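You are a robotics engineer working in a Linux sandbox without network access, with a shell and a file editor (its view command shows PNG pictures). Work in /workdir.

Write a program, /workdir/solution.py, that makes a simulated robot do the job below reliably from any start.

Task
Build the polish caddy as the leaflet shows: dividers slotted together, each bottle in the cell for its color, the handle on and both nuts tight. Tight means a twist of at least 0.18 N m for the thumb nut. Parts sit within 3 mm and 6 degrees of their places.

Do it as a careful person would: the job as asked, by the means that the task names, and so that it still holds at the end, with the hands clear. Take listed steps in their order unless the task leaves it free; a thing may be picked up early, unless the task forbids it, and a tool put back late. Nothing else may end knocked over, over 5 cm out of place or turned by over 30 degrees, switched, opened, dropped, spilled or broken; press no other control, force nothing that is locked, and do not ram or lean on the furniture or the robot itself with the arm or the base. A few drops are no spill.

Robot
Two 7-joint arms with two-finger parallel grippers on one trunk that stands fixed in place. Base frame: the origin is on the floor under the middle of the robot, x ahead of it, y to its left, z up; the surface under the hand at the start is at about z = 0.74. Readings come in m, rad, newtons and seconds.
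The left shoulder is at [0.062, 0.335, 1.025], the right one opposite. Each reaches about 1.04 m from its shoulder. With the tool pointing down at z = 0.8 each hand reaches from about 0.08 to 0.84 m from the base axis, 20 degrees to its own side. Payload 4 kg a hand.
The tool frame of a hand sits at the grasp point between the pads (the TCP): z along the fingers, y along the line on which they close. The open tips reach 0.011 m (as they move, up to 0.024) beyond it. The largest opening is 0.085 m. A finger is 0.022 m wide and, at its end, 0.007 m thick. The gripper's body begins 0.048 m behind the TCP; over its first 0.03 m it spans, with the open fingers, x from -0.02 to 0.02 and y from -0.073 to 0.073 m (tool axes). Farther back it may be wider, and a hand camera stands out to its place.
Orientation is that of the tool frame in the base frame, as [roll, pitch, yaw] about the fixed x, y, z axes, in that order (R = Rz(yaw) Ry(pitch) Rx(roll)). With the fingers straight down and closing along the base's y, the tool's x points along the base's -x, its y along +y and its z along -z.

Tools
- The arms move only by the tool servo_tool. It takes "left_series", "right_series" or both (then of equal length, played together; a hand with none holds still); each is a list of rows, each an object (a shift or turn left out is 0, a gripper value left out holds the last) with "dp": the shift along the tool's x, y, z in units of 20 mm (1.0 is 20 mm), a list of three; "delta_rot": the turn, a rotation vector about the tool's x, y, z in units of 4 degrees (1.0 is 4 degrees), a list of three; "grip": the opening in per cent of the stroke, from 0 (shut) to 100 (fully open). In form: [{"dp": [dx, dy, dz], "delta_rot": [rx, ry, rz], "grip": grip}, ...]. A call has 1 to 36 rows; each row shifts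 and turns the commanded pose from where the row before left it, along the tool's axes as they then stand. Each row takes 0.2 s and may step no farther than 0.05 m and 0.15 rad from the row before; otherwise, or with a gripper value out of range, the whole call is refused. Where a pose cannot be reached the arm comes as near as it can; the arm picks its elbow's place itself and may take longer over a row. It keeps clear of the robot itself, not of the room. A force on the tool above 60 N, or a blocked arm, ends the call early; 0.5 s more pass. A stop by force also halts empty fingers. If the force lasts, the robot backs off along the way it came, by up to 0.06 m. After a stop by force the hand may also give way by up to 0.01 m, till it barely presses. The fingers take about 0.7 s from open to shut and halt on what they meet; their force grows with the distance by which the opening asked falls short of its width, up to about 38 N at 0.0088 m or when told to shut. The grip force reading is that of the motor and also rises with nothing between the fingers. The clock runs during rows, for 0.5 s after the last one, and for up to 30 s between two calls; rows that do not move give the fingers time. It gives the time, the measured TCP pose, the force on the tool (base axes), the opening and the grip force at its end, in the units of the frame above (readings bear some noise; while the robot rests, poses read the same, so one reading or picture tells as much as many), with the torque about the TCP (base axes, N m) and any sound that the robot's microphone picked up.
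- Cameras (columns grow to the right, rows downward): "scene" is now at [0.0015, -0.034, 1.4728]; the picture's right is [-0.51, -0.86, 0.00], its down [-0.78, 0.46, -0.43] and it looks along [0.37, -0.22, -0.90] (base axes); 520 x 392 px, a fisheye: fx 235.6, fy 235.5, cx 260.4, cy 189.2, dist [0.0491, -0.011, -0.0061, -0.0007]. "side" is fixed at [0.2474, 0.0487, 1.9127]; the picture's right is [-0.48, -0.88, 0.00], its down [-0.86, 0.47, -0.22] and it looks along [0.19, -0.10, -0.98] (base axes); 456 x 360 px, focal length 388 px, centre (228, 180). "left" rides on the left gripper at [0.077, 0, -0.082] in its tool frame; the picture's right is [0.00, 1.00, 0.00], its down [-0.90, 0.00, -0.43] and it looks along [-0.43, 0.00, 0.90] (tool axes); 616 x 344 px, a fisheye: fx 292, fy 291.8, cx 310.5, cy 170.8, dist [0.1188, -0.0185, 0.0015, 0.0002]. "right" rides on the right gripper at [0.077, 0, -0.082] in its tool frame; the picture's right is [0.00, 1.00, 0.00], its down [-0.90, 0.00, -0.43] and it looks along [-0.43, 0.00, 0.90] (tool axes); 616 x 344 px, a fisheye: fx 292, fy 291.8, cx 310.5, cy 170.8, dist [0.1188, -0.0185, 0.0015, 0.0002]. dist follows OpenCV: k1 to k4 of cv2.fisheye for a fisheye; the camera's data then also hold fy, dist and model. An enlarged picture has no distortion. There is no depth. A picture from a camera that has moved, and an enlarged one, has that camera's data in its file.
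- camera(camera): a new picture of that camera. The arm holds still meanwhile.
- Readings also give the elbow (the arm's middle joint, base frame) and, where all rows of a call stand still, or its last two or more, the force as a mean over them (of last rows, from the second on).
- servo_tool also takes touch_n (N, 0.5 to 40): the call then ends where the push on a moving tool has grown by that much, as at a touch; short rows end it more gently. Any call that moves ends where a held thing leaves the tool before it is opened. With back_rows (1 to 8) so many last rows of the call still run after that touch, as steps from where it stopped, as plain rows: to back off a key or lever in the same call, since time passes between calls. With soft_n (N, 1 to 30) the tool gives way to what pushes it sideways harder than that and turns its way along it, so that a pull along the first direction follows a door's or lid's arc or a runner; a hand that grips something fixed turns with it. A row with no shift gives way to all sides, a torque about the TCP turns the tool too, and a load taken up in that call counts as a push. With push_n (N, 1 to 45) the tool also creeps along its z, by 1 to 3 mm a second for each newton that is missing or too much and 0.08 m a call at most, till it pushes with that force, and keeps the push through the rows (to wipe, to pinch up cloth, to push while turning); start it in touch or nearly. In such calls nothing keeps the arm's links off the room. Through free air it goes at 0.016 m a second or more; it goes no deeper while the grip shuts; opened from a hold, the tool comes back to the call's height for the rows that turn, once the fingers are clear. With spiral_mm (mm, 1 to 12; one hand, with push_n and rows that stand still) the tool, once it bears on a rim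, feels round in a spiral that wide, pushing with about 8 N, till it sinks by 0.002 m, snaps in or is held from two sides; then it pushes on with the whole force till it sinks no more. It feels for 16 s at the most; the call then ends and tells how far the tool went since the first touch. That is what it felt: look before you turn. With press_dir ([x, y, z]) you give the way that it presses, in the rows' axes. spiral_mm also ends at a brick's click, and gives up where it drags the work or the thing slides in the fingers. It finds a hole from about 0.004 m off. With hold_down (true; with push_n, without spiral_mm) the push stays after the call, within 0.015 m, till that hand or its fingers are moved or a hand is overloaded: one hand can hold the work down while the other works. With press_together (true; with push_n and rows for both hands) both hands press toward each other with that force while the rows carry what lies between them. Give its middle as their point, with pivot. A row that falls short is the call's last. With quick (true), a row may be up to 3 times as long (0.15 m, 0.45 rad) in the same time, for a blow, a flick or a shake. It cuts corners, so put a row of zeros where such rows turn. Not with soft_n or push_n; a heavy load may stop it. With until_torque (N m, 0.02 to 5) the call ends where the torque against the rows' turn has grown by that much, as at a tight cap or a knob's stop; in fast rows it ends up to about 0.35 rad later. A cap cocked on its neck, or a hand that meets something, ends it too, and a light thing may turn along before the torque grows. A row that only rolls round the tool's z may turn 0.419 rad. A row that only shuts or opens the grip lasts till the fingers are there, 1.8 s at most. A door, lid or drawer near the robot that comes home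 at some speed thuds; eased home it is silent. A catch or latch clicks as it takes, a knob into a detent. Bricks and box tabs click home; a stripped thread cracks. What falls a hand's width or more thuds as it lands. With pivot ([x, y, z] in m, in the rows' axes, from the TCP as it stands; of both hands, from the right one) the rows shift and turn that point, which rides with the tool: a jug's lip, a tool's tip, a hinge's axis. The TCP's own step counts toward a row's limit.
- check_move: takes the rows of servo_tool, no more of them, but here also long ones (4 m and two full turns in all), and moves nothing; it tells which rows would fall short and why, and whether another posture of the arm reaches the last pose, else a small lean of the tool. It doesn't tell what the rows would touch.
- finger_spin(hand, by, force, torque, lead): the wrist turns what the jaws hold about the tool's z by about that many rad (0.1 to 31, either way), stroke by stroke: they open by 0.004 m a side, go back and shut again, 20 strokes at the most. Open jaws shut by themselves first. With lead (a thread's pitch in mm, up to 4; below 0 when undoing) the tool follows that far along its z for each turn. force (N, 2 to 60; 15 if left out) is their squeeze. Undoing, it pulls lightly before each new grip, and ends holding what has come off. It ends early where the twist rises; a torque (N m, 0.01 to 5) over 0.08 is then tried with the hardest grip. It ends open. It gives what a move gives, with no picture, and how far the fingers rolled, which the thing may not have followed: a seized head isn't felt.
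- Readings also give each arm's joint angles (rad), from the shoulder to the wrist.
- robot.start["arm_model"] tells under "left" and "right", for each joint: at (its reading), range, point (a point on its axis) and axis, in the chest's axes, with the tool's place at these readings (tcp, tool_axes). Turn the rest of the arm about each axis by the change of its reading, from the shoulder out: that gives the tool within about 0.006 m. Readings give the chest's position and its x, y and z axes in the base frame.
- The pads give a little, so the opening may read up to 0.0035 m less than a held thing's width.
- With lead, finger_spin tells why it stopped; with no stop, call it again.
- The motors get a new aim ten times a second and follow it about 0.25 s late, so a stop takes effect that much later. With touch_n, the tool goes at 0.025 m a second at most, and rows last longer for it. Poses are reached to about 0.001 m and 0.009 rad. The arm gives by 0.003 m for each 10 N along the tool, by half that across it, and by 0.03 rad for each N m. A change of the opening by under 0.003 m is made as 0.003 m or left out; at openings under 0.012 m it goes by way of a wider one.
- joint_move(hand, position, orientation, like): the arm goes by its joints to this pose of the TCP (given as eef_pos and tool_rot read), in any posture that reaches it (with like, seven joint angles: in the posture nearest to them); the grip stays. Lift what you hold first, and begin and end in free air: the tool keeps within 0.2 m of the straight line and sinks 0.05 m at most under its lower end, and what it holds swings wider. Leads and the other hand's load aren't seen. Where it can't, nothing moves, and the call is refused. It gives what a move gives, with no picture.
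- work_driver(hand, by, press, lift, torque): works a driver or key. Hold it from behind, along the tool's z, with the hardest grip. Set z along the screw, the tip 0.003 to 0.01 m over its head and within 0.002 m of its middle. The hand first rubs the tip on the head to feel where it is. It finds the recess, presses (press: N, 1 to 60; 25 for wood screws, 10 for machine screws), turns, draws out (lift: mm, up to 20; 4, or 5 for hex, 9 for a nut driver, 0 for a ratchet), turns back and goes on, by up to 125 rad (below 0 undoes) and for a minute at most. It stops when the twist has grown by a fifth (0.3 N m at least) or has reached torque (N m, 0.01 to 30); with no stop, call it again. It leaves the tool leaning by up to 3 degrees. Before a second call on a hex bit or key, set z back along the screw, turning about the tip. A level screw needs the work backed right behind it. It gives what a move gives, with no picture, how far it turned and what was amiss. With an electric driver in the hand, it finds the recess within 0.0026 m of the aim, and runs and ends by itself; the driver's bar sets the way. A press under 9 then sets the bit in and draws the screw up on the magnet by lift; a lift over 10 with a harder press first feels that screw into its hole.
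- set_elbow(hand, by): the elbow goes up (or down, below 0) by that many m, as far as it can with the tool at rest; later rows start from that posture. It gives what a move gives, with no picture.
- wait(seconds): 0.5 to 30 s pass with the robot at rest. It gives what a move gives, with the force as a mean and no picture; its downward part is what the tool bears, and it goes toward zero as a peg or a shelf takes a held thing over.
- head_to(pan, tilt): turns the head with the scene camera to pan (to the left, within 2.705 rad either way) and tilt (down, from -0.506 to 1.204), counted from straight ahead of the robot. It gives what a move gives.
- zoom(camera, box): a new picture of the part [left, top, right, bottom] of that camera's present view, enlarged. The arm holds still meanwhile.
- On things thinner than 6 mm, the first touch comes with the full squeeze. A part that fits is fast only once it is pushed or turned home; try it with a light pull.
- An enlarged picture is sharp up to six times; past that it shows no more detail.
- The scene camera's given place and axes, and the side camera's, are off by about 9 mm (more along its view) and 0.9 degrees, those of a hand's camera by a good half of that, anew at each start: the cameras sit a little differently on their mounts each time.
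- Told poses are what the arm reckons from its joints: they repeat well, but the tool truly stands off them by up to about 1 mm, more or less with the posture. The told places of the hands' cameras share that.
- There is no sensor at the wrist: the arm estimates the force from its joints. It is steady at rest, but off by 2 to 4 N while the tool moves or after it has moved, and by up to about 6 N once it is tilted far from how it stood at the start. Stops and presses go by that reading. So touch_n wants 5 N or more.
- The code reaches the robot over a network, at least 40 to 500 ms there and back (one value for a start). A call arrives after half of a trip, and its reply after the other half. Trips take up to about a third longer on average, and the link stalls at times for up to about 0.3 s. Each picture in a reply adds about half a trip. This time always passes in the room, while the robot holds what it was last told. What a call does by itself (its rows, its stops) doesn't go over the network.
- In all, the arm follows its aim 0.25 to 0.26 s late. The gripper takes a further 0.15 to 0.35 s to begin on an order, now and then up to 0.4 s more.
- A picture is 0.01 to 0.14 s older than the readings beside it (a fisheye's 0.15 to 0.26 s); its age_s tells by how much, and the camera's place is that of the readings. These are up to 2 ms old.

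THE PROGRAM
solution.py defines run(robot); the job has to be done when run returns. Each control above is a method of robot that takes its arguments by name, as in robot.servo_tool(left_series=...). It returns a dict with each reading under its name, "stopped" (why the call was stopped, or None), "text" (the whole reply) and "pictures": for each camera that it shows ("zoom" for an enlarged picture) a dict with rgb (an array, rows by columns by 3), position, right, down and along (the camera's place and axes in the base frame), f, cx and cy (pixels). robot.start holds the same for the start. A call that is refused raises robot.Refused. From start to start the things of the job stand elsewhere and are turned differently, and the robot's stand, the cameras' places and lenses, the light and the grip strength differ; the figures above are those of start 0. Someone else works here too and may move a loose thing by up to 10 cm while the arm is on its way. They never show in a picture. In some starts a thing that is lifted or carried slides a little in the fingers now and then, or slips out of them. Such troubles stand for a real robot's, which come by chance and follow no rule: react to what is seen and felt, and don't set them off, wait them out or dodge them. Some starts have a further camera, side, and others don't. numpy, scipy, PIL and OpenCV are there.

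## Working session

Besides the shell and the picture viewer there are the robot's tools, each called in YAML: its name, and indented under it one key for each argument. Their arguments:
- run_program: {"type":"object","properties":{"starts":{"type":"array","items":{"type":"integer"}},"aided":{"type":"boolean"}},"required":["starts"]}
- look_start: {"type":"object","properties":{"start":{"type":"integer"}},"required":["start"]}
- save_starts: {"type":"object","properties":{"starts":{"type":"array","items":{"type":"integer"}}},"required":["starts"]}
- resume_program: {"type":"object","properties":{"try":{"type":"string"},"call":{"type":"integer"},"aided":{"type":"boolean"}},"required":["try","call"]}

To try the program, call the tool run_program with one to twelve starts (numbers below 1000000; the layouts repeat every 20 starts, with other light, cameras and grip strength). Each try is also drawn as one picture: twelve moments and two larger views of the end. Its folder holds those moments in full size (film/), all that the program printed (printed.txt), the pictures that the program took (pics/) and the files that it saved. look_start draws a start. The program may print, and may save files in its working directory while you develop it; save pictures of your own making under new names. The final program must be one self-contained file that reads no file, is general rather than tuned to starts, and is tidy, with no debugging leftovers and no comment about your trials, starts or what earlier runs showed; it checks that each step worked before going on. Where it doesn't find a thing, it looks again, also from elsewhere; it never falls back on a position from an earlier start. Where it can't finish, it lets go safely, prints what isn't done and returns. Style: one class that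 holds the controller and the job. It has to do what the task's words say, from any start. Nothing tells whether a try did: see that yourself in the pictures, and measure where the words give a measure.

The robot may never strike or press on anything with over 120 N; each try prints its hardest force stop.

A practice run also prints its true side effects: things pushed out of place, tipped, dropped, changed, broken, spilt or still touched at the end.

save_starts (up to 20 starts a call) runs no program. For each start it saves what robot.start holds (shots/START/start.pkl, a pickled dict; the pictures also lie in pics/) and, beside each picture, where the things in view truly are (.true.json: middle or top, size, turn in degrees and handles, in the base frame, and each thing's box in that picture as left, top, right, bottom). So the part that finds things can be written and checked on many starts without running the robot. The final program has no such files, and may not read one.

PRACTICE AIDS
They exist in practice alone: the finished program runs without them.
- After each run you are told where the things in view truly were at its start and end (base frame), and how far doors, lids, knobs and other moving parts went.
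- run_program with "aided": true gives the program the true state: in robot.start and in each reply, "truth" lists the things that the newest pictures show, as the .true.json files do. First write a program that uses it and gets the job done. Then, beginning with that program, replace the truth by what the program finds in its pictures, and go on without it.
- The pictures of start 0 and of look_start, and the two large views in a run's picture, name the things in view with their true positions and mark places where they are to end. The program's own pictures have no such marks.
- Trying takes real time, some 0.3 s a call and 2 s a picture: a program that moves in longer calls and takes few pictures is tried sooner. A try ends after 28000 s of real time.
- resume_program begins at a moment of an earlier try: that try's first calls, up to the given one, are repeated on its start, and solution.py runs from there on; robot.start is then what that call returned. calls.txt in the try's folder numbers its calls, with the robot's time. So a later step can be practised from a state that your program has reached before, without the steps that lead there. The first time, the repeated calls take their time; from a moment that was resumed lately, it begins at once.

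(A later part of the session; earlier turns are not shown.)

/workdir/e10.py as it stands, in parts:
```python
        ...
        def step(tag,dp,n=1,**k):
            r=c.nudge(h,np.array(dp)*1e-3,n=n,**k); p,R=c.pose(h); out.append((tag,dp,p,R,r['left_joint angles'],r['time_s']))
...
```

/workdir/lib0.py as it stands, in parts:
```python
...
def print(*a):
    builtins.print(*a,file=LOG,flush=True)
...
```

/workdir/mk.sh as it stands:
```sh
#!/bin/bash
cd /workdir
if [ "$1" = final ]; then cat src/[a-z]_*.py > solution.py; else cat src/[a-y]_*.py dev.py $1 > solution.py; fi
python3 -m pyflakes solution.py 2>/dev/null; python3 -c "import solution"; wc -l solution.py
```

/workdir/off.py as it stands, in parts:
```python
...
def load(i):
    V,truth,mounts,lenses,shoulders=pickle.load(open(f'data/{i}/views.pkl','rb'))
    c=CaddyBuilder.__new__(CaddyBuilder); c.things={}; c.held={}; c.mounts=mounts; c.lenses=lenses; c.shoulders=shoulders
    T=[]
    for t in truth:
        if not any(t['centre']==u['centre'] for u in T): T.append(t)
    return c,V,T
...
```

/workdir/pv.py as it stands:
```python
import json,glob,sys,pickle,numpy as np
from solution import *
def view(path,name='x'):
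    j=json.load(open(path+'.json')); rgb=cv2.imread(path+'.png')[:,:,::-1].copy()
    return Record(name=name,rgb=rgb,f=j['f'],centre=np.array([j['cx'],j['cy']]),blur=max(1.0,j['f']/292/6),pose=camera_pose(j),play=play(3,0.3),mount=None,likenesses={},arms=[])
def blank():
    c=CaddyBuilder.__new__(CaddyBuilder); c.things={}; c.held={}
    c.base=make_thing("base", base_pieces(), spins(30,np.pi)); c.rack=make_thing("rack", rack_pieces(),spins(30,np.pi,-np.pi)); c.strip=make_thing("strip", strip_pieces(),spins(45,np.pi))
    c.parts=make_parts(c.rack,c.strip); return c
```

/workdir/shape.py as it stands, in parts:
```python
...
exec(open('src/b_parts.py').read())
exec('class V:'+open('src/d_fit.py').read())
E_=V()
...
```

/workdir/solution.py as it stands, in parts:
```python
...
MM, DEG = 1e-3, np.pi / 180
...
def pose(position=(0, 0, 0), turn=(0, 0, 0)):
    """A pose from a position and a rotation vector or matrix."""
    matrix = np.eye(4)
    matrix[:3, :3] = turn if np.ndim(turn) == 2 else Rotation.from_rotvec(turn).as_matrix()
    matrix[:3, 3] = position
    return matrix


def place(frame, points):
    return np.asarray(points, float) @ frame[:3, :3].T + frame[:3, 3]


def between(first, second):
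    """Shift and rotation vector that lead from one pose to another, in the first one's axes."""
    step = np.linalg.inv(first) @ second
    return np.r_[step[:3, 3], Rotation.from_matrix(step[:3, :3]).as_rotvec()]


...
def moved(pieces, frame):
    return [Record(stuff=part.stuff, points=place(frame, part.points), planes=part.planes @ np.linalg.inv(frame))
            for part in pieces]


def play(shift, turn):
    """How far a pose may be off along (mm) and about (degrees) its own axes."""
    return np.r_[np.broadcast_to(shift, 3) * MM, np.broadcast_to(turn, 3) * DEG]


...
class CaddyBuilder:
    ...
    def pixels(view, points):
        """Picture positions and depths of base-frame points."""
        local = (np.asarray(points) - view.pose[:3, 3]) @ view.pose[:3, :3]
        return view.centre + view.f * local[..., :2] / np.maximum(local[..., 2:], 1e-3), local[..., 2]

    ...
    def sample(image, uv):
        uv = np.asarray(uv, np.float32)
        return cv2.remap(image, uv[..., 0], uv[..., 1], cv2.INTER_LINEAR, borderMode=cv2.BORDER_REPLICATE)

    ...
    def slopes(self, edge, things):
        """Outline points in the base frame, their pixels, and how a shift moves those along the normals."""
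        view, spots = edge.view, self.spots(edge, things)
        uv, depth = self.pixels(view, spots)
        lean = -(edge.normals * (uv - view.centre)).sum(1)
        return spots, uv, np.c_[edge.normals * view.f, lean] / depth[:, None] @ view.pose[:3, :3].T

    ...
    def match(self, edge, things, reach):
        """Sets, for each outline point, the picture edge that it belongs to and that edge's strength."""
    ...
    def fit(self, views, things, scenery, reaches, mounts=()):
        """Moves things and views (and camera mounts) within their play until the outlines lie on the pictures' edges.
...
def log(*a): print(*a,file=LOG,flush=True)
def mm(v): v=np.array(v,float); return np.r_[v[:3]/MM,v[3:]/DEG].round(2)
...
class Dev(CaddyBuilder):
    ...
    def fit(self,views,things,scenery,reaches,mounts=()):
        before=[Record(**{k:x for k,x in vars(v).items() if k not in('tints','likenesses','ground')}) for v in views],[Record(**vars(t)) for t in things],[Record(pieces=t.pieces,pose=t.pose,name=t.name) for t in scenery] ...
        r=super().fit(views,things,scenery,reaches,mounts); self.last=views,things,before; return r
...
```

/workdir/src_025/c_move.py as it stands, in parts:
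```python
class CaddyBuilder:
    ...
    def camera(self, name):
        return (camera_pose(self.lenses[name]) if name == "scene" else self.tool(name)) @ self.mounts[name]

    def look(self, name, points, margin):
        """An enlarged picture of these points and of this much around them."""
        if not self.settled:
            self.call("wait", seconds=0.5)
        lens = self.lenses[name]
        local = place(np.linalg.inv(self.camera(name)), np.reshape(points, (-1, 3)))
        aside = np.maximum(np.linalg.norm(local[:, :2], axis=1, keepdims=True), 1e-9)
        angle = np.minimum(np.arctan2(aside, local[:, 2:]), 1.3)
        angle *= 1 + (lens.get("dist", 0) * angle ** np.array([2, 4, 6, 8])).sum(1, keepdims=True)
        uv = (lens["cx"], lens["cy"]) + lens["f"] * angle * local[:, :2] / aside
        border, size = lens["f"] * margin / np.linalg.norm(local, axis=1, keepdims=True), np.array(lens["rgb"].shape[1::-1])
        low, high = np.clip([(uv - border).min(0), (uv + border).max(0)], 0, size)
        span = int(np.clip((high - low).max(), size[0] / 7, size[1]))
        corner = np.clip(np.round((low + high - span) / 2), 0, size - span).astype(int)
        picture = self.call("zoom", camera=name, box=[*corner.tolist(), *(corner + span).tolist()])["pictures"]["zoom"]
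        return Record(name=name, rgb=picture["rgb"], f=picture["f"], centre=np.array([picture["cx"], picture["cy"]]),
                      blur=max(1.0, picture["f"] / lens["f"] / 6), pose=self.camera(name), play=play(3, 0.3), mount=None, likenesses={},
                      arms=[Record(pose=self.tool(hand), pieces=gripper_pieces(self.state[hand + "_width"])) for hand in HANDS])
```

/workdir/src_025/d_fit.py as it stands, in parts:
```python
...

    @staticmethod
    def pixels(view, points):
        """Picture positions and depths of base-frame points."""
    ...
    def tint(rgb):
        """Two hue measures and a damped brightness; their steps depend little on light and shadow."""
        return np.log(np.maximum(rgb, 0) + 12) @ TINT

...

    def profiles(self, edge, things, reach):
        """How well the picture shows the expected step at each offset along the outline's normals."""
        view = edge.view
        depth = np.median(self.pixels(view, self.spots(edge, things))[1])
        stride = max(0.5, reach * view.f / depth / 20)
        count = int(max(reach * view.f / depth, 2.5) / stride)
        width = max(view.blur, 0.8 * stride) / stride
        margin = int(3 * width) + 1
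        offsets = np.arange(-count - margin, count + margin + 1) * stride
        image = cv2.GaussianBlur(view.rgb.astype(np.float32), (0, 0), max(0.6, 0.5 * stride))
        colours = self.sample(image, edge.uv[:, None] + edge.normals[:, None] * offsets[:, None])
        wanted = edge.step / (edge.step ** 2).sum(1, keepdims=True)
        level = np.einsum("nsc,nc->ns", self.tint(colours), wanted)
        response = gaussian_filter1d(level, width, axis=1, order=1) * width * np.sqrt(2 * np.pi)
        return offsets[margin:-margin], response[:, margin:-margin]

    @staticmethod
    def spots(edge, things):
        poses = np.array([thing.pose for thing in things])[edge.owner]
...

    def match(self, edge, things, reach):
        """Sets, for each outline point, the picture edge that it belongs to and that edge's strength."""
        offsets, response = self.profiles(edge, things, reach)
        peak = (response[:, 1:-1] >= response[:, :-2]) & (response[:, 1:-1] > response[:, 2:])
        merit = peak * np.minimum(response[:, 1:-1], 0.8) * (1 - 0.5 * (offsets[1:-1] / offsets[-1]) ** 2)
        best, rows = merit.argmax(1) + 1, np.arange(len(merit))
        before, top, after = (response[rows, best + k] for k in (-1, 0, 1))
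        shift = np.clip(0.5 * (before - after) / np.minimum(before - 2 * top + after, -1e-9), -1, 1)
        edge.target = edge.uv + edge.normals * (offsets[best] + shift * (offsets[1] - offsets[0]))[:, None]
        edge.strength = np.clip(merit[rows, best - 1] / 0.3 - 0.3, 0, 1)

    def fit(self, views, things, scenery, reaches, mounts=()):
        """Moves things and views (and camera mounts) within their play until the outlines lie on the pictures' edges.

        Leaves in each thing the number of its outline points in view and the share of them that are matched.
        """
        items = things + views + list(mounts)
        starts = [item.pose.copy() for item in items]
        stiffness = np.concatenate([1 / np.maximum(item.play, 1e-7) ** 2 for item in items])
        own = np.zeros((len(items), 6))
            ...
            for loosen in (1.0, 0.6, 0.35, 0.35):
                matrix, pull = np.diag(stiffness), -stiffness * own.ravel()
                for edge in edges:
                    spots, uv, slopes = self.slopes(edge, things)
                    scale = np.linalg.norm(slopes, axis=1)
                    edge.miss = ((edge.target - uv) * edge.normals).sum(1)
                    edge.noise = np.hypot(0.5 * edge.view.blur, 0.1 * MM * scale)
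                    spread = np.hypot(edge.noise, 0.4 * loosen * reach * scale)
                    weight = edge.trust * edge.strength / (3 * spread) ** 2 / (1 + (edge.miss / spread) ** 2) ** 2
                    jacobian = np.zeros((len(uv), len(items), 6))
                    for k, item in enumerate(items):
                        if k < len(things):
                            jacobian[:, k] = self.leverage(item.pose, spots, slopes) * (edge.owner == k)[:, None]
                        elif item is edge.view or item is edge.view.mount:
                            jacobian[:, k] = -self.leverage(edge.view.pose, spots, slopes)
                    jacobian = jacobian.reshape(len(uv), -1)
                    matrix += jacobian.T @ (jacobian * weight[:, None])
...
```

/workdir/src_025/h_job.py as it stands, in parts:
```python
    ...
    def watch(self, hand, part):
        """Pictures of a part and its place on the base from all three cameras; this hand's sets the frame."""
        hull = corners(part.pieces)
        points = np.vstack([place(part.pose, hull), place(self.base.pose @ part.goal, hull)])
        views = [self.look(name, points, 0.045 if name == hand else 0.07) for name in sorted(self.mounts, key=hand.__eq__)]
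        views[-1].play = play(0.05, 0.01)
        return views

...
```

View /tmp/a.png

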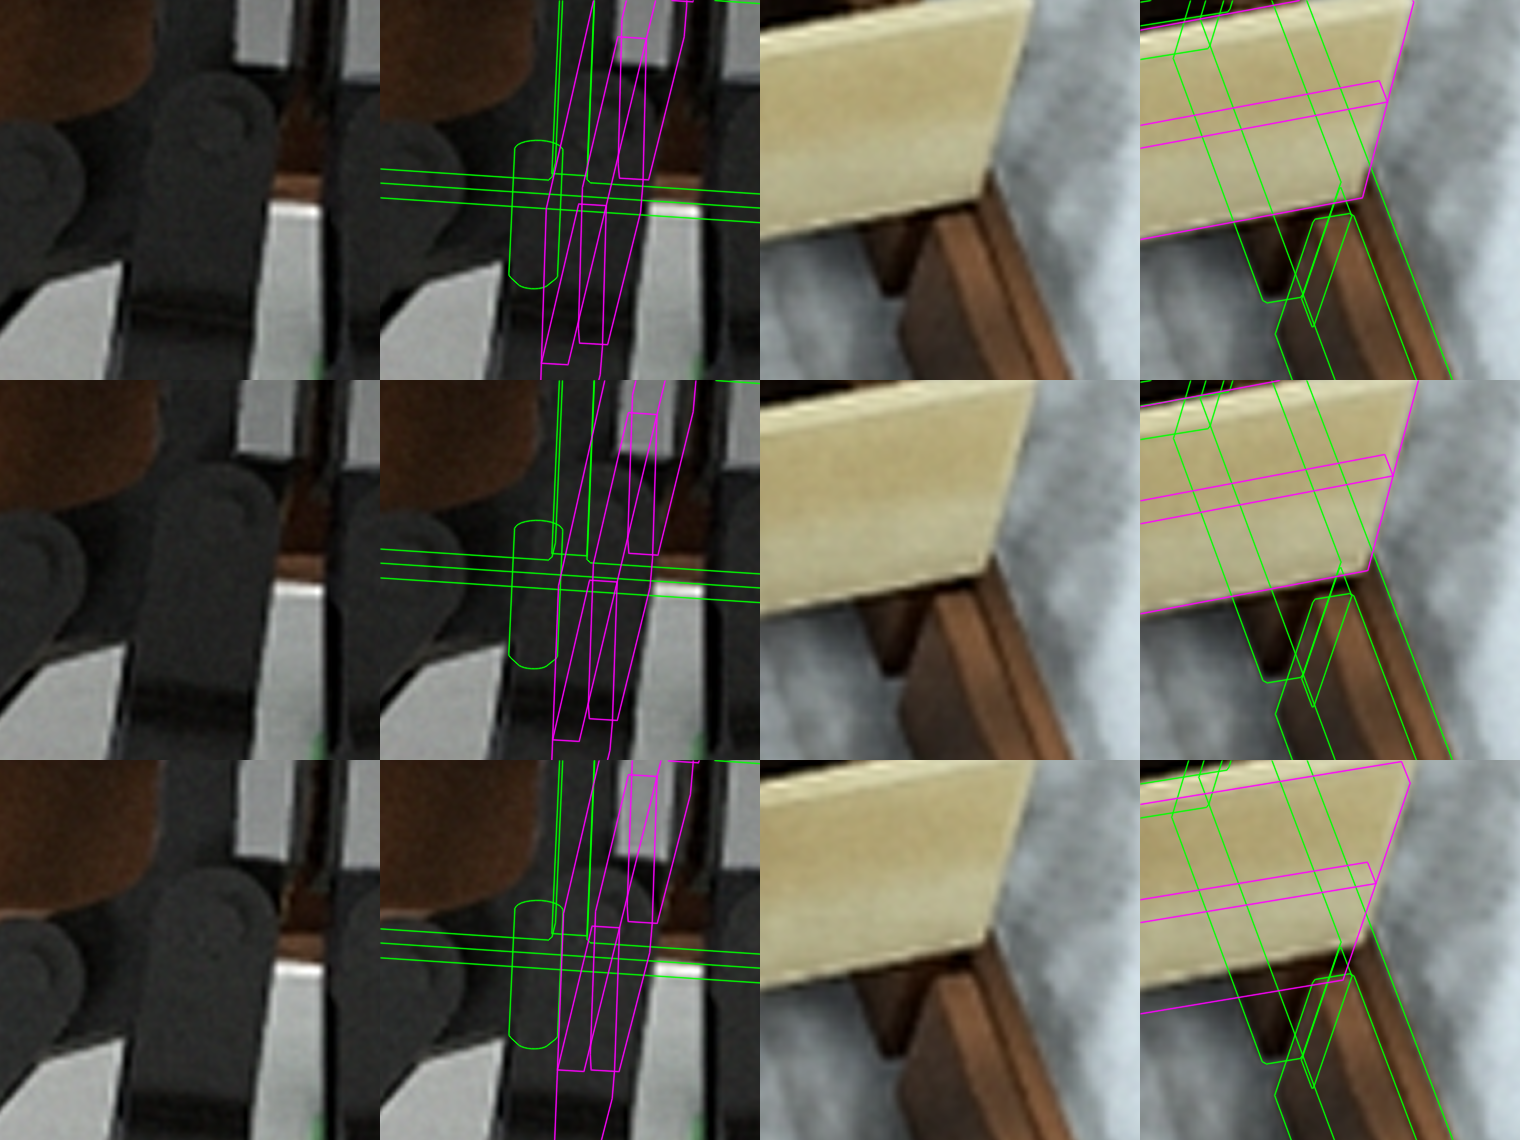

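```bash
cd /workdir && cat > u22.py <<'E'
import sys,pickle,cv2,numpy as np
from solution import *
c=CaddyBuilder.__new__(CaddyBuilder)
rows=[]
for n in sys.argv[2:]:
    views,things,scenery,reaches=pickle.load(open(f'runs/{sys.argv[1]}/{int(n):03d}.pkl','rb'))
    edges=c.fit(views,things,scenery,reaches)
    base,body=things; ims=[]
    for v,e in zip(views,edges):
        m=e.owner==1; uv=e.uv[m]; lo,hi=uv.min(0),uv.max(0); h=(hi-lo).max()/2+12; mid=(lo+hi)/2; S=520
        M=np.array([[1,0,-(mid[0]-h)],[0,1,-(mid[1]-h)]])*(S/(2*h))
        im=cv2.warpAffine(v.rgb[:,:,::-1],M,(S,S),flags=cv2.INTER_CUBIC)
        spots,uv2,sl=c.slopes(e,things)
        for p,t,s,o,tr in zip(uv2,e.target,e.strength,e.owner,e.trust):
            p=p@M[:,:2].T+M[:,2]; t=t@M[:,:2].T+M[:,2]
            cv2.circle(im,tuple(np.int32(p*16)),16,(255,0,255) if o else (0,255,0),-1,cv2.LINE_AA,4)
            if s>0.3: cv2.line(im,tuple(np.int32(p*16)),tuple(np.int32((p+3*(t-p))*16)),(0,0,255),1,cv2.LINE_AA,4)
        ims.append(im)
    rows.append(np.hstack(ims))
    print(n,mm(between(base.pose,body.pose)),[mm(between(a.pose,b.pose)) for a,b in zip(pickle.load(open(f'runs/{sys.argv[1]}/{int(n):03d}.pkl','rb'))[0],views)])
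cv2.imwrite('/tmp/a.png',np.vstack(rows))
E
python3 u22.py 026_start9 5 9
```

```text
5 [ -39.96   -0.74   74.47    0.19 -169.7    -1.08] [array([-1.55, -0.13, -0.29,  0.03,  0.03, -0.09]), array([ 0.49,  0.23,  1.53, -0.02, -0.04, -0.07]), array([-0.,  0., -0., -0.,  0.,  0.])]
9 [ -38.46    0.08   61.55    0.58 -169.72   -1.35] [array([-0.68, -0.05, -0.86,  0.01, -0.04,  0.01]), array([ 0.55,  0.41,  1.14, -0.01, -0.02,  0.  ]), array([-0.,  0., -0., -0., -0.,  0.])]
```

View /tmp/a.png

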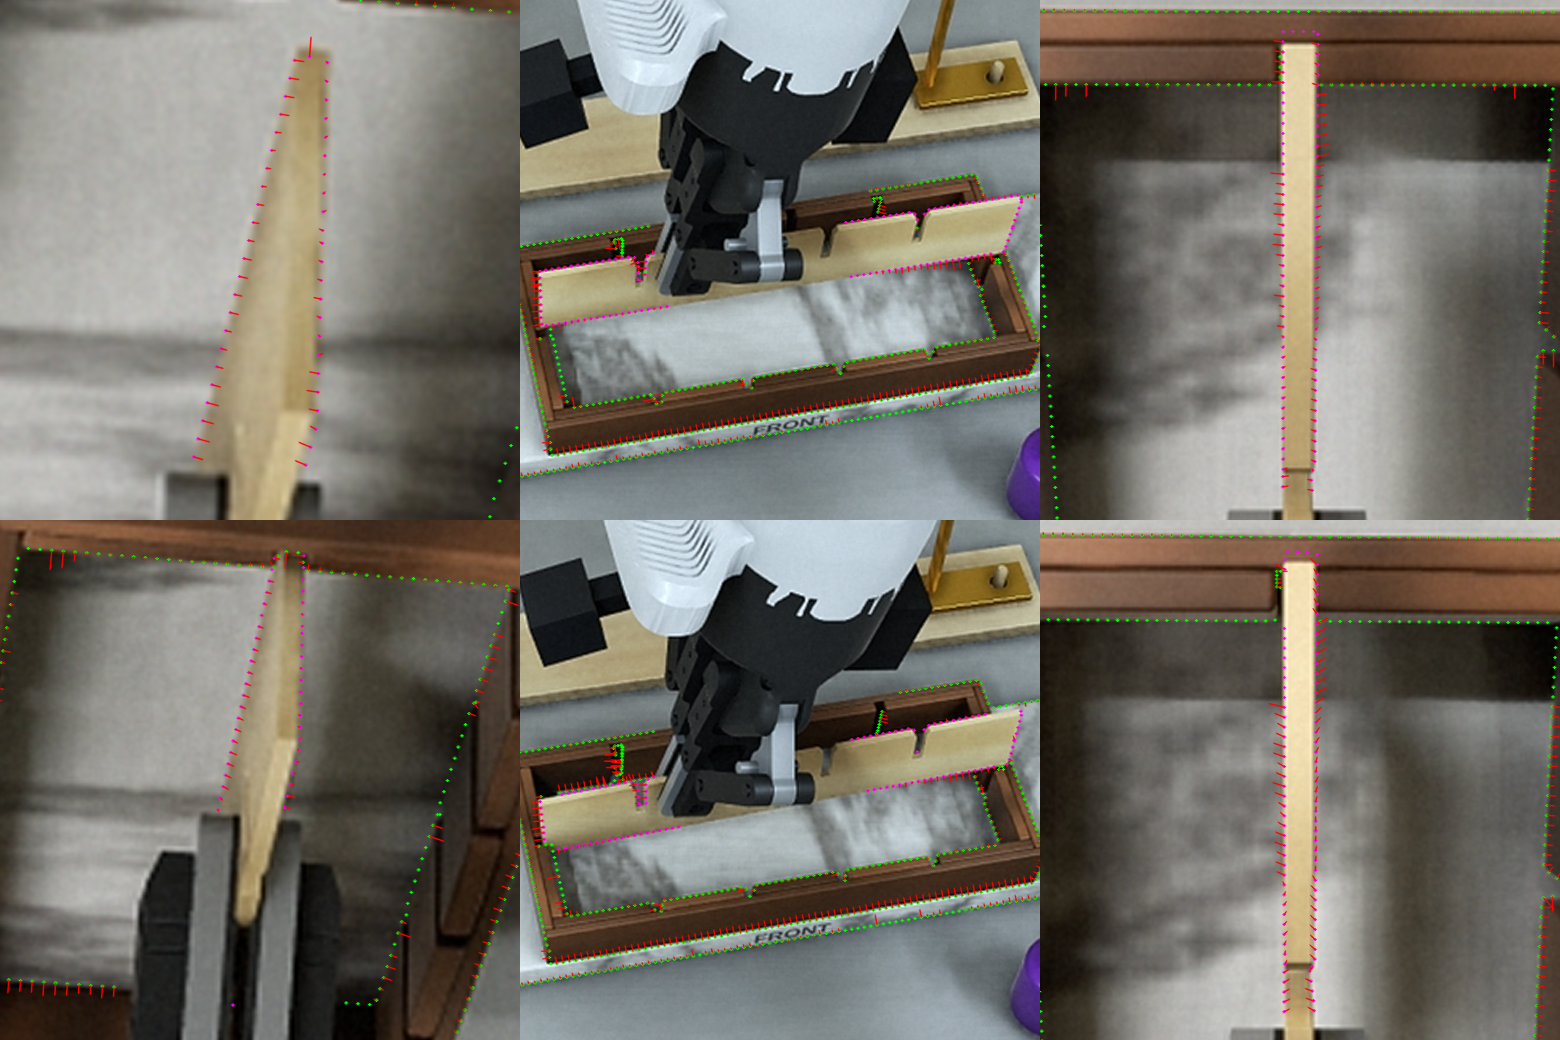

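```bash
cd /workdir && nproc && cat > u23.py <<'E'
import sys,pickle,cv2,re,glob,numpy as np
from multiprocessing import Pool
from solution import *
c=CaddyBuilder.__new__(CaddyBuilder)
def cases(runs):
    out=[]
    for f in sorted(sum((glob.glob(f'runs/{r}_start*/log.txt') for r in runs),[])):
        g=[];name=''
        for l in open(f):
            if m:=re.match(r'PLAN #\d+ t\d+ (.*) at',l): name=m[1]; g=[]
            if m:=re.match(r'\s+\[(\d+)\].*gauge ok.*rel \[(.*)\]',l): g.append((int(m[1]),np.array(m[2].split(),float)))
            if 'insert' in l:
                if 'divider' in name and len(g)>=2: out.append((f[:-7],name,g[-2][0] if len(g)==3 else g[1][0],'True' in l,g[-1][1][4]))
                g=[]
    return out
def end_miss(view,body,half):
    # signed distance (mm) from the model's top near corner edge to the picture's edge, along the divider
    P=np.vstack([p.points for p in body.pieces]); W=place(body.pose,P)
    top=W[W[:,2]>W[:,2].max()-0.012]; d=np.linalg.svd(top-top.mean(0))[2][0]
    d*=np.sign(d@(view.pose[:3,3]-body.pose[:3,3])*1 if True else 1)
    s=top@d; tip=top[s>s.max()-0.0008]; tip=tip[tip[:,2]>tip[:,2].max()-0.001].mean(0)
    offs=np.arange(-3,3.01,0.1)*MM; side=np.cross(d,(0,0,1))
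    pts=tip+offs[:,None,None]*d+np.linspace(-0.7,0.7,5)[None,:,None]*MM*side
    uv,_=c.pixels(view,pts)
    if (uv<0).any() or (uv>615).any(): return np.nan
    col=c.sample(view.rgb.astype(np.float32),uv).mean(1); g=np.linalg.norm(gaussian_filter1d(col,1.5,axis=0,order=1),axis=1)
    return offs[g.argmax()]/MM
def one(case):
    d,name,n,ok,pitch=case
    views,things,scenery,reaches=pickle.load(open(f'{d}{n:03d}.pkl','rb'))
    c.fit(views,things,scenery,reaches)
    return end_miss(views[-1],things[1],0)
if __name__=='__main__':
    C=cases(sys.argv[1:])
    with Pool(8) as p: R=p.map(one,C)
    for kind in ('long','short'):
        for ok in (True,False):
            v=np.array([r for cs,r in zip(C,R) if kind in cs[1] and cs[3]==ok]); print(kind,ok,len(v),np.round(np.sort(v),1).tolist() if len(v)<45 else np.round(np.nanpercentile(v,[0,5,25,50,75,95,100]),1))
E
python3 u23.py 024 025 026
```

```text
2
long True 33 [-0.8, -0.5, -0.4, -0.4, -0.4, -0.4, -0.4, -0.3, -0.3, -0.3, -0.3, -0.2, -0.2, -0.2, -0.2, -0.2, -0.2, -0.1, -0.1, -0.1, -0.1, -0.1, -0.1, -0.1, 0.0, 0.0, 0.0, 0.0, 0.0, 0.0, 0.2, 2.8, 2.8]
long False 27 [-2.8, -2.8, -2.7, -2.0, -1.9, -1.8, -1.7, -1.7, -1.4, -1.0, -0.5, -0.3, 2.4, nan, nan, nan, nan, nan, nan, nan, nan, nan, nan, nan, nan, nan, nan]
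short True 95 [-1.2 -0.9 -0.5  0.   0.3  2.5  2.8]
short False 35 [-2.8, -1.3, -1.2, -1.0, -1.0, -1.0, -0.9, -0.3, -0.1, -0.1, 0.0, 0.0, 0.1, 0.1, 0.1, 0.1, 0.2, 0.2, 0.2, 0.2, 0.2, 0.2, 0.2, 0.3, 0.4, 0.4, 0.5, 0.5, 0.5, 0.6, 0.7, 1.1, 1.3, 1.6, 2.2]
```

```bash
cd /workdir && cat > u24.py <<'E'
import sys,pickle,cv2,numpy as np
from solution import *
from u23 import end_miss,c
d,n=sys.argv[1],int(sys.argv[2])
def load(): return pickle.load(open(f'runs/{d}/{n:03d}.pkl','rb'))
v0,t0,_,reaches=load()
print('reaches',reaches*1e3,'start miss',end_miss(v0[-1],t0[1],0))
for sel in ([0,1,2],[2],[1,2],[0,2]):
    views,things,scenery,reaches=load(); views=[views[k] for k in sel]
    edges=c.fit(views,things,scenery,reaches)
    print(sel,'body',mm(between(t0[1].pose,things[1].pose)),'base',mm(between(t0[0].pose,things[0].pose)),'miss',round(end_miss(views[-1],things[1],0),2))
for k in range(1,6):
    views,things,scenery,reaches=load()
    edges=c.fit(views,things,scenery,reaches[:k])
    out=[]
    ax=things[0].pose[:3,0]*np.sign(things[0].pose[:3,0]@things[1].pose[:3,0]) if 'long' in sys.argv[3:] else things[1].pose[:3,0]
    for e in edges:
        spots,uv,sl=c.slopes(e,things); s=sl@ax; sc=np.linalg.norm(sl,axis=1); m=(e.owner==1)&(np.abs(s)>0.7*sc)
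        x=(spots-things[1].pose[:3,3])@ax*1e3
        for lo,hi in ((-200,-130),(-130,55),(55,100)):
            q=m&(x>lo)&(x<=hi)
            if q.any(): out.append(f'{e.view.name}[{lo}]n{q.sum()} st{e.strength[q].mean():.1f} {np.median(e.miss[q]/s[q])*1e3:.1f}')
    print(k,mm(between(t0[1].pose,things[1].pose)),round(end_miss(views[-1],things[1],0),2),' '.join(out))
E
python3 u24.py 026_start9 4; python3 u24.py 026_start9 5
```

```text
reaches [12.    6.1   3.1   1.57  0.8 ] start miss -1.0999999999999983
[0, 1, 2] body [ 0.14  0.34 -2.26  0.64 -0.42  0.34] base [ 0.31 -0.26 -0.57 -0.12  0.06 -0.05] miss -1.0
[2] body [ 0.43  0.53 -0.01 -0.    1.28  0.11] base [ 0.29 -0.23 -0.73 -0.08  0.13 -0.03] miss -1.4
[1, 2] body [ 0.2   0.33 -2.24  0.78 -0.45  0.36] base [ 0.3  -0.23 -0.64 -0.11  0.1  -0.03] miss -1.1
[0, 2] body [-0.95  0.51 -0.35  0.28  0.76  0.1 ] base [ 0.3  -0.27 -0.66 -0.1   0.09 -0.05] miss -0.1
1 [-0.36  0.28 -0.52  0.3  -0.92  0.17] -0.8 scene[-200]n11 st0.9 -0.7 scene[-130]n9 st0.9 0.1 scene[55]n9 st1.0 0.6 right[-130]n1 st0.0 -0.3
2 [-0.01  0.33 -1.92  0.35 -0.59  0.26] -0.9 scene[-200]n11 st0.9 -0.5 scene[-130]n9 st1.0 -0.1 scene[55]n8 st1.0 0.6 right[-130]n1 st0.0 0.3
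3 [ 0.11  0.33 -2.1   0.56 -0.51  0.32] -1.0 scene[-200]n11 st0.9 -0.3 scene[-130]n10 st1.0 -0.1 scene[55]n9 st1.0 0.5
4 [ 0.18  0.34 -2.26  0.6  -0.48  0.33] -1.0 scene[-200]n11 st0.9 -0.2 scene[-130]n9 st1.0 0.0 scene[55]n9 st1.0 0.5 right[-130]n1 st0.8 -0.2
5 [ 0.14  0.34 -2.26  0.64 -0.42  0.34] -1.0 scene[-200]n11 st0.9 -0.1 scene[-130]n9 st1.0 0.1 scene[55]n9 st1.0 0.6 right[-130]n1 st0.7 -0.1
reaches [3.   2.16 1.55 1.11 0.8 ] start miss -0.9999999999999982
[0, 1, 2] body [-0.03  0.12  0.19  0.07 -0.03 -0.02] base [-0.1   0.41 -0.65 -0.09 -0.    0.07] miss -1.0
[2] body [-0.63  0.1  -0.04  0.11  1.98 -0.02] base [-0.11  0.49 -0.68 -0.05  0.02  0.11] miss -0.1
[1, 2] body [ 0.3   0.02  0.08  0.4  -0.16  0.13] base [-0.1   0.47 -0.66 -0.06  0.01  0.1 ] miss -1.4
[0, 2] body [-0.91  0.13 -0.56 -0.23 -0.17 -0.07] base [-0.12  0.44 -0.7  -0.08  0.03  0.08] miss -0.1
1 [ 0.05  0.06  0.15  0.14 -0.04  0.07] -1.1 scene[-200]n10 st1.0 -0.2 scene[-130]n8 st1.0 0.1 scene[55]n8 st1.0 1.0 right[-130]n1 st0.7 -0.1 right[55]n3 st1.0 -1.0
2 [ 0.04  0.08  0.16  0.12 -0.06  0.03] -1.1 scene[-200]n10 st1.0 -0.1 scene[-130]n9 st1.0 0.2 scene[55]n9 st1.0 1.0 right[-130]n1 st0.6 0.0 right[55]n3 st1.0 -1.0
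3 [ 0.04  0.09  0.17  0.1  -0.07  0.02] -1.1 scene[-200]n10 st1.0 -0.1 scene[-130]n9 st1.0 0.2 scene[55]n9 st1.0 1.1 right[-130]n1 st0.6 0.0 right[55]n3 st0.0 -0.9
4 [ 0.01  0.11  0.19  0.08 -0.06 -0.  ] -1.1 scene[-200]n10 st1.0 -0.1 scene[-130]n9 st1.0 0.3 scene[55]n9 st1.0 1.2 right[-130]n1 st0.6 0.0 right[55]n3 st0.0 -0.6
5 [-0.03  0.12  0.19  0.07 -0.03 -0.02] -1.0 scene[-200]n10 st1.0 -0.0 scene[-130]n9 st1.0 0.4 scene[55]n9 st1.0 1.3 right[-130]n1 st0.6 0.1 right[55]n3 st0.0 -0.5
```

```bash
cd /workdir && python3 - <<'E'
import re
s=open('src/d_fit.py').read()
old=s[s.index('    def profiles('):s.index('    @staticmethod\n    def spots')]
new='''    def profiles(self, edge, things, reach):
        """At each offset along the outline's normals, how well the picture shows the expected step, and how steep it is."""
        view = edge.view
        depth = np.median(self.pixels(view, self.spots(edge, things))[1])
        stride = max(0.5, reach * view.f / depth / 20)
        count = int(max(reach * view.f / depth, 2.5) / stride)
        width = max(view.blur, 0.8 * stride) / stride
        margin = int(3 * width) + 1
        offsets = np.arange(-count - margin, count + margin + 1) * stride
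        image = cv2.GaussianBlur(view.rgb.astype(np.float32), (0, 0), max(0.6, 0.5 * stride))
        colours = self.sample(image, edge.uv[:, None] + edge.normals[:, None] * offsets[:, None])
        wanted = edge.step / (edge.step ** 2).sum(1, keepdims=True)
        level = np.einsum("nsc,nc->ns", self.tint(colours), wanted)
        response = gaussian_filter1d(level, width, axis=1, order=1) * width * np.sqrt(2 * np.pi)
        steepness = np.linalg.norm(gaussian_filter1d(colours, width, axis=1, order=1), axis=2)
        return offsets[margin:-margin], response[:, margin:-margin], steepness[:, margin:-margin]

'''
s=s.replace(old,new)
old=s[s.index('    def match('):s.index('    def fit(')]
new='''    def match(self, edge, things, reach):
        """Sets, for each outline point, the picture edge that it belongs to and that edge's strength."""
        offsets, response, steepness = self.profiles(edge, things, reach)
        peak = (response[:, 1:-1] >= response[:, :-2]) & (response[:, 1:-1] > response[:, 2:])
        merit = peak * np.minimum(response[:, 1:-1], 0.8) * (1 - 0.5 * (offsets[1:-1] / offsets[-1]) ** 2)
        close = np.abs(offsets[1:-1] - offsets[merit.argmax(1) + 1, None]) <= 1.5 * edge.view.blur  # tints draw an edge to its dark side
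        best, rows = (steepness[:, 1:-1] * close).argmax(1) + 1, np.arange(len(merit))
        before, top, after = (steepness[rows, best + k] for k in (-1, 0, 1))
        shift = np.clip(0.5 * (before - after) / np.minimum(before - 2 * top + after, -1e-9), -0.5, 0.5)
        edge.target = edge.uv + edge.normals * (offsets[best] + shift * (offsets[1] - offsets[0]))[:, None]
        edge.strength = np.clip(merit.max(1) / 0.3 - 0.3, 0, 1)

'''
s=s.replace(old,new)
open('src/d_fit.py','w').write(s)
E
cat src_025/[a-z]_*.py > old025.py; ./mk.sh; python3 u24.py 026_start9 5 | cut -c1-230
cat > u25.py <<'E'
import sys,pickle,cv2,re,glob,numpy as np,importlib
from multiprocessing import Pool
from collections import defaultdict
import u23
def one(a):
    mod,(d,name,n,ok,pitch)=a
    S=importlib.import_module(mod); c=S.CaddyBuilder.__new__(S.CaddyBuilder)
    views,things,scenery,reaches=pickle.load(open(f'{d}{n:03d}.pkl','rb'))
    edges=c.fit(views,things,scenery,reaches); out=[]
    for e in edges:
        _,_,sl=c.slopes(e,things); m=(e.strength>0.7)&(e.trust>0.5)
        kind='hand' if e.view is views[-1] else 'scene' if e.view.name=='scene' else 'other'
        out.append((kind,e.owner[m],e.step[m,2],(e.miss/np.linalg.norm(sl,axis=1))[m]*1e3))
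    return out,u23.end_miss(views[-1],things[1],0),[t.match for t in things]
if __name__=='__main__':
    C=u23.cases(['025'])[::1]
    for mod in sys.argv[1:]:
        with Pool(2) as p: R=p.map(one,[(mod,cs) for cs in C])
        T=defaultdict(list)
        for out,_,_ in R:
            for kind,o,st,ms in out:
                for k in (0,1):
                    for nm,q in (('darker',st<-0.1),('brighter',st>0.1)):
                        T[kind,k,nm]+=list(ms[(o==k)&q])
        print(mod,'match',np.mean([r[2] for r in R],0))
        for k in sorted(T):
            if T[k]: print('  ',k,len(T[k]),np.round(np.percentile(T[k],[25,50,75]),2))
        v=np.array([r[1] for r in R]); print('  end',len(v),np.round(np.nanpercentile(v,[0,5,10,25,50,75,90,95,100]),1))
E
time python3 u25.py old025 solution
```

```text
1352 solution.py
reaches [3.   2.16 1.55 1.11 0.8 ] start miss -0.9999999999999982
[0, 1, 2] body [ 0.58  0.09  2.02 -0.15  0.34 -0.17] base [-0.26  0.18 -0.89 -0.08  0.02  0.01] miss -1.8
[2] body [-1.1   0.11  0.11  0.07 -0.32 -0.18] base [-0.26  0.2  -0.93 -0.02  0.02  0.02] miss 0.0
[1, 2] body [ 0.63  0.05  1.95  0.06  0.26 -0.12] base [-0.25  0.2  -0.85 -0.08  0.01  0.02] miss -1.9
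[0, 2] body [-1.33  0.06  1.39 -0.4  -0.75 -0.11] base [-0.26  0.2  -0.94 -0.02  0.02  0.02] miss 0.0
1 [ 0.27 -0.06  1.52 -0.17 -0.04  0.05] -1.5 scene[-200]n10 st1.0 -0.4 scene[-130]n8 st1.0 0.2 scene[55]n8 st1.0 0.4 right[-130]n1 st0.7 -1.3 right[55]n3 st1.0 -1.5
2 [ 0.31 -0.03  1.64 -0.21 -0.01  0.01] -1.6 scene[-200]n11 st0.9 -0.5 scene[-130]n7 st1.0 0.1 scene[55]n8 st1.0 0.3 right[55]n3 st0.0 -1.3
3 [ 0.41  0.    1.77 -0.2   0.07 -0.03] -1.7 scene[-200]n11 st0.9 -0.7 scene[-130]n7 st1.0 0.1 scene[55]n8 st1.0 0.2 right[55]n3 st0.0 -0.9
4 [ 0.54  0.08  1.95 -0.17  0.28 -0.14] -1.8 scene[-200]n10 st0.9 -1.1 scene[-130]n8 st1.0 -0.1 scene[55]n8 st1.0 0.1 right[55]n3 st0.0 -0.7
5 [ 0.58  0.09  2.02 -0.15  0.34 -0.17] -1.8 scene[-200]n10 st0.7 -1.3 scene[-130]n9 st1.0 -0.1 scene[55]n8 st1.0 0.1 right[55]n3 st0.0 -0.1
old025 match [0.78 0.74]
   ('hand', 0, 'brighter') 12613 [-0.06 -0.    0.05]
   ('hand', 0, 'darker') 315 [0.11 0.42 0.59]
   ('hand', 1, 'darker') 303 [-0.04  0.04  0.15]
   ('other', 0, 'brighter') 12863 [-0.36 -0.15 -0.01]
   ('other', 0, 'darker') 22 [-0.18 -0.06  0.06]
   ('other', 1, 'darker') 1885 [-0.06  0.01  0.09]
   ('scene', 0, 'brighter') 13818 [-0.21 -0.05  0.07]
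   ('scene', 0, 'darker') 262 [0.15 0.38 0.65]
   ('scene', 1, 'darker') 857 [-0.03  0.05  0.16]
  end 75 [-2.8 -1.1 -1.  -0.5 -0.1  0.2  0.6  2.5  2.8]
solution match [0.81 0.74]
   ('hand', 0, 'brighter') 12468 [-0.04  0.02  0.07]
   ('hand', 0, 'darker') 291 [-0.18  0.1   0.47]
   ('hand', 1, 'darker') 322 [-0.07  0.01  0.07]
   ('other', 0, 'brighter') 13588 [-0.22 -0.09  0.02]
   ('other', 0, 'darker') 21 [-0.35 -0.26 -0.19]
   ('other', 1, 'darker') 1931 [-0.05  0.    0.05]
   ('scene', 0, 'brighter') 13844 [-0.15 -0.01  0.1 ]
   ('scene', 0, 'darker') 254 [-0.13  0.05  0.19]
   ('scene', 1, 'darker') 851 [-0.11 -0.05  0.01]
  end 75 [-1.6 -0.9 -0.5 -0.3 -0.1  0.1  0.3  0.5  2.6]
real	0m46.940s
user	1m27.852s
sys	0m2.718s
```

```bash
cd /workdir && python3 - <<'E'
s=open('src/d_fit.py').read()
s=s.replace("weight = edge.trust * edge.strength / (3 * spread) ** 2","weight = edge.view.weight * edge.trust * edge.strength / (3 * spread) ** 2")
open('src/d_fit.py','w').write(s)
s=open('src/c_move.py').read()
s=s.replace("pose=self.camera(name), play=play(3, 0.3), mount=None, likenesses={},","pose=self.camera(name), play=play(3, 0.3), weight=1, mount=None, likenesses={},")
open('src/c_move.py','w').write(s)
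s=open('src/h_job.py').read()
s=s.replace("        views[-1].play = play(0.05, 0.01)\n","        views[-1].play, views[-1].weight = play(0.05, 0.01), 8\n")
open('src/h_job.py','w').write(s)
E
./mk.sh; sed -i 's/play=play(3,0.3),mount/play=play(3,0.3),weight=1,mount/' pv.py
cat > u26.py <<'E'
import sys,pickle,cv2,re,glob,numpy as np,importlib
from multiprocessing import Pool
import u23
from solution import *
c=CaddyBuilder.__new__(CaddyBuilder)
def one(a):
    w,(d,name,n,ok,pitch)=a; out=[]
    for m in (n-1,n):
        try: views,things,scenery,reaches=pickle.load(open(f'{d}{m:03d}.pkl','rb'))
        except Exception: return None
        if len(things)!=2: return None
        for v in views: v.weight=1
        views[-1].weight=w; tool=things[1].pose
        if out:  # start from the first fit's in-hand pose
            things[1].pieces=moved(first,out[0][0])
        else: first=things[1].pieces
        c.fit(views,things,scenery,reaches)
        out.append((np.linalg.inv(tool)@things[1].pose,u23.end_miss(views[-1],things[1],0),things[1].match,things[0].match))
    return np.r_[mm(between(pose(),out[0][0])),mm(between(pose(),out[1][0])),out[1][1:]]
if __name__=='__main__':
    C=[cs for cs in u23.cases(['025'])]+u23.cases(['026'])[:40:2]
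    for w in map(float,sys.argv[1:]):
        with Pool(2) as p: R=p.map(one,[(w,cs) for cs in C])
        R=np.array([r for r in R if r is not None]); print('w',w,len(R))
        print('  first  p50',np.median(np.abs(R[:,:6]),0),'p95',np.percentile(np.abs(R[:,:6]),95,axis=0))
        print('  second p50',np.median(np.abs(R[:,6:12]),0),'p95',np.percentile(np.abs(R[:,6:12]),95,axis=0))
        print('  end',np.round(np.nanpercentile(R[:,12],[0,5,10,25,50,75,90,95,100]),1),'match',R[:,13:].mean(0),R[:,13:].min(0))
E
time python3 u26.py 1 4 10
```

```text
1352 solution.py
w 1.0 95
  first  p50 [0.61 0.15 0.82 0.13 0.35 0.08] p95 [1.81 0.55 1.83 0.45 3.17 0.29]
  second p50 [0.13 0.05 0.32 0.1  0.11 0.06] p95 [0.95 0.21 1.07 0.3  0.68 0.18]
  end [-2.1 -1.8 -0.6 -0.3 -0.1  0.1  0.3  1.6  2.7] match [0.75 0.82] [0.46 0.44]
w 4.0 95
  first  p50 [0.69 0.17 0.86 0.19 0.4  0.1 ] p95 [1.98 0.64 2.18 0.61 3.32 0.38]
  second p50 [0.12 0.06 0.37 0.14 0.16 0.06] p95 [0.75 0.18 1.93 0.49 0.79 0.18]
  end [-2.1 -0.6 -0.4 -0.2  0.   0.   0.4  2.   2.7] match [0.75 0.82] [0.45 0.51]
w 10.0 95
  first  p50 [0.76 0.2  0.94 0.22 0.5  0.12] p95 [2.   0.68 2.45 0.76 3.17 0.43]
  second p50 [0.15 0.07 0.34 0.15 0.17 0.07] p95 [0.87 0.21 2.52 0.62 1.53 0.23]
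  end [-1.4 -0.5 -0.3 -0.2  0.   0.1  0.3  1.2  2.7] match [0.74 0.82] [0.45 0.51]
real	2m40.055s
user	5m6.030s
sys	0m10.783s
```

```bash
cd /workdir && sed -i 's/play(0.05, 0.01), 8/play(0.05, 0.01), 4/' src/h_job.py && ./mk.sh && python3 - <<'E'
import pickle,numpy as np
from solution import *
from u23 import end_miss,c
for n in (4,5,8,11,19):
    views,things,scenery,reaches=pickle.load(open(f'runs/026_start9/{n:03d}.pkl','rb'))
    for v in views: v.weight=1
    views[-1].weight=4; p=things[1].pose
    c.fit(views,things,scenery,reaches if n!=19 else np.geomspace(7e-3,8e-4,5)); print(n,mm(between(p,things[1].pose)),round(end_miss(views[-1],things[1],0),1))
E
grep "DROPPED\|skip\|no pick\|really" runs/026_start*/log.txt | sed 's/runs\/026_start//; s/\/log.txt:DROPPED//' | awk '{printf "%s; ", $0} END{print ""}' | sed -E 's/([0-9]\.[0-9]{2})[0-9]+/\1/g; s/\([^)]*\)//g; s/ bottle//g; s/ divider//g' | cut -c1-2600
cat > u27.py <<'E'
import sys,pickle,glob,cv2,numpy as np
from solution import *
c=CaddyBuilder.__new__(CaddyBuilder)
kind,over,which=sys.argv[1],int(sys.argv[2]),sys.argv[3].split(',')
ims=[]
for f in sorted(glob.glob('runs/026_start*/drop*.pkl')):
    D=pickle.load(open(f,'rb'))
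    if kind in D['name'] and D['over']==over:
        for v in D['near']:
            if v.name in which:
                im=cv2.resize(v.rgb[:,:,::-1],(310,310),interpolation=cv2.INTER_AREA); cv2.putText(im,f[14:-4].replace('/drop','.')+f" h{D['height']*1e3:.0f}",(2,12),0,0.45,(0,0,255),1); ims.append(im)
while len(ims)%5: ims.append(ims[0]*0)
cv2.imwrite('/tmp/a.png',np.vstack([np.hstack(ims[k:k+5]) for k in range(0,len(ims),5)]))
E
python3 u27.py divider 1 scene,left
```

```text
1352 solution.py
4 [ 0.46  0.62 -0.34  0.48  0.11 -0.04] -1.5
5 [-1.25  0.2   2.15  0.11  0.67 -0.29] 0.0
8 [ 0.33  0.13  2.36 -0.5   0.51 -0.34] -1.5
11 [ 0.34  0.06  2.62 -0.52  0.41 -0.31] -2.0
19 [-0.7   0.17  2.16 -0.38 -2.61 -0.51] -1.2
0 0 short 3 0.05 1 ; 0 1 short 2 0.05 0 ; 0 2 short 4 0.04 0 ; 0 3 nut 1 0.05 0 ; 0 4 nut 2 0.10 0 ; 0 5 pink 0.03 0 ; 0 6 teal 0.09 1 ; 0 7 handle 0.05 0 ; 1 0 short 1 0.05 0 ; 1 1 short 4 0.09 1 ; 1 2 nut 1 0.03 0 ; 1 3 nut 2 0.03 0 ; 1 4 blue 0.04 0 ; 1 5 orange 0.09 1 ; 1 6 handle 0.09 0 ; 10 0 short 3 0.05 1 ; 10 1 short 2 0.07 0 ; 10 2 short 4 0.02 0 ; 10 3 nut 1 0.03 0 ; 10 4 nut 2 0.09 0 ; 10 5 black 0.02 0 ; 10 6 teal 0.09 1 ; 10 7 handle 0.08 0 ; 11 0 short 1 0.02 0 ; 11 1 short 4 0.09 1 ; 11/log.txt:no pick nut 1; 11 3 nut 2 0.09 0 ; 11 4 pink 0.10 0 ; 11 5 green 0.07 1 ; 11 6 handle 0.09 0 ; 14 0 short 3 0.08 1 ; 14 1 short 2 0.05 0 ; 14 2 short 4 0.10 0 ; 14 3 nut 1 0.03 0 ; 14 4 nut 2 0.02 0 ; 14 5 pink 0.05 0 ; 14 6 green 0.07 1 ; 14 7 handle 0.05 0 ; 2 0 short 3 0.07 1 ; 2 1 short 2 0.03 0 ; 2 2 short 4 0.05 0 ; 2 3 nut 1 0.09 0 ; 2 4 nut 2 0.06 0 ; 2 5 blue 0.03 0 ; 2 6 green 0.06 1 ; 2 7 handle 0.05 0 ; 4 0 short 3 0.07 1 ; 4 1 short 2 0.05 0 ; 4 2 short 4 0.02 0 ; 4 3 nut 1 0.06 0 ; 4 4 nut 2 0.07 0 ; 4 5 pink 0.10 0 ; 4 6 green 0.06 1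 ; 4 7 handle 0.10 0 ; 5 0 long 0.08 0 ; 5 1 short 3 0.08 1 ; 5 2 nut 1 0.09 0 ; 5 3 nut 2 0.03 0 ; 5 4 white 0.10 0 ; 5 5 red 0.08 1 ; 5 6 handle 0.08 0 ; 6 0 short 3 0.04 1 ; 6 1 short 2 0.02 0 ; 6 2 short 4 0.05 0 ; 6 3 nut 1 0.06 0 ; 6 4 nut 2 0.07 0 ; 6 5 pink 0.03 0 ; 6 6 yellow 0.09 1 ; 6 7 handle 0.02 0 ; 7 0 short 3 0.07 1 ; 7/log.txt:no pick short 2; 7 2 short 4 0.07 0 ; 7 3 nut 1 0.05 0 ; 7 4 nut 2 0.06 0 ; 7 5 pink 0.08 0 ; 7 6 teal 0.06 1 ; 7 7 handle 0.10 0 ; 8 0 short 1 0.07 0 ; 8 1 short 4 0.09 1 ; 8 2 nut 1 0.05 0 ; 8 3 nut 2 0.06 0 ; 8 4 black 0.06 0 ; 8 5 teal 0.09 1 ; 8 6 handle 0.04 0 ; 
```

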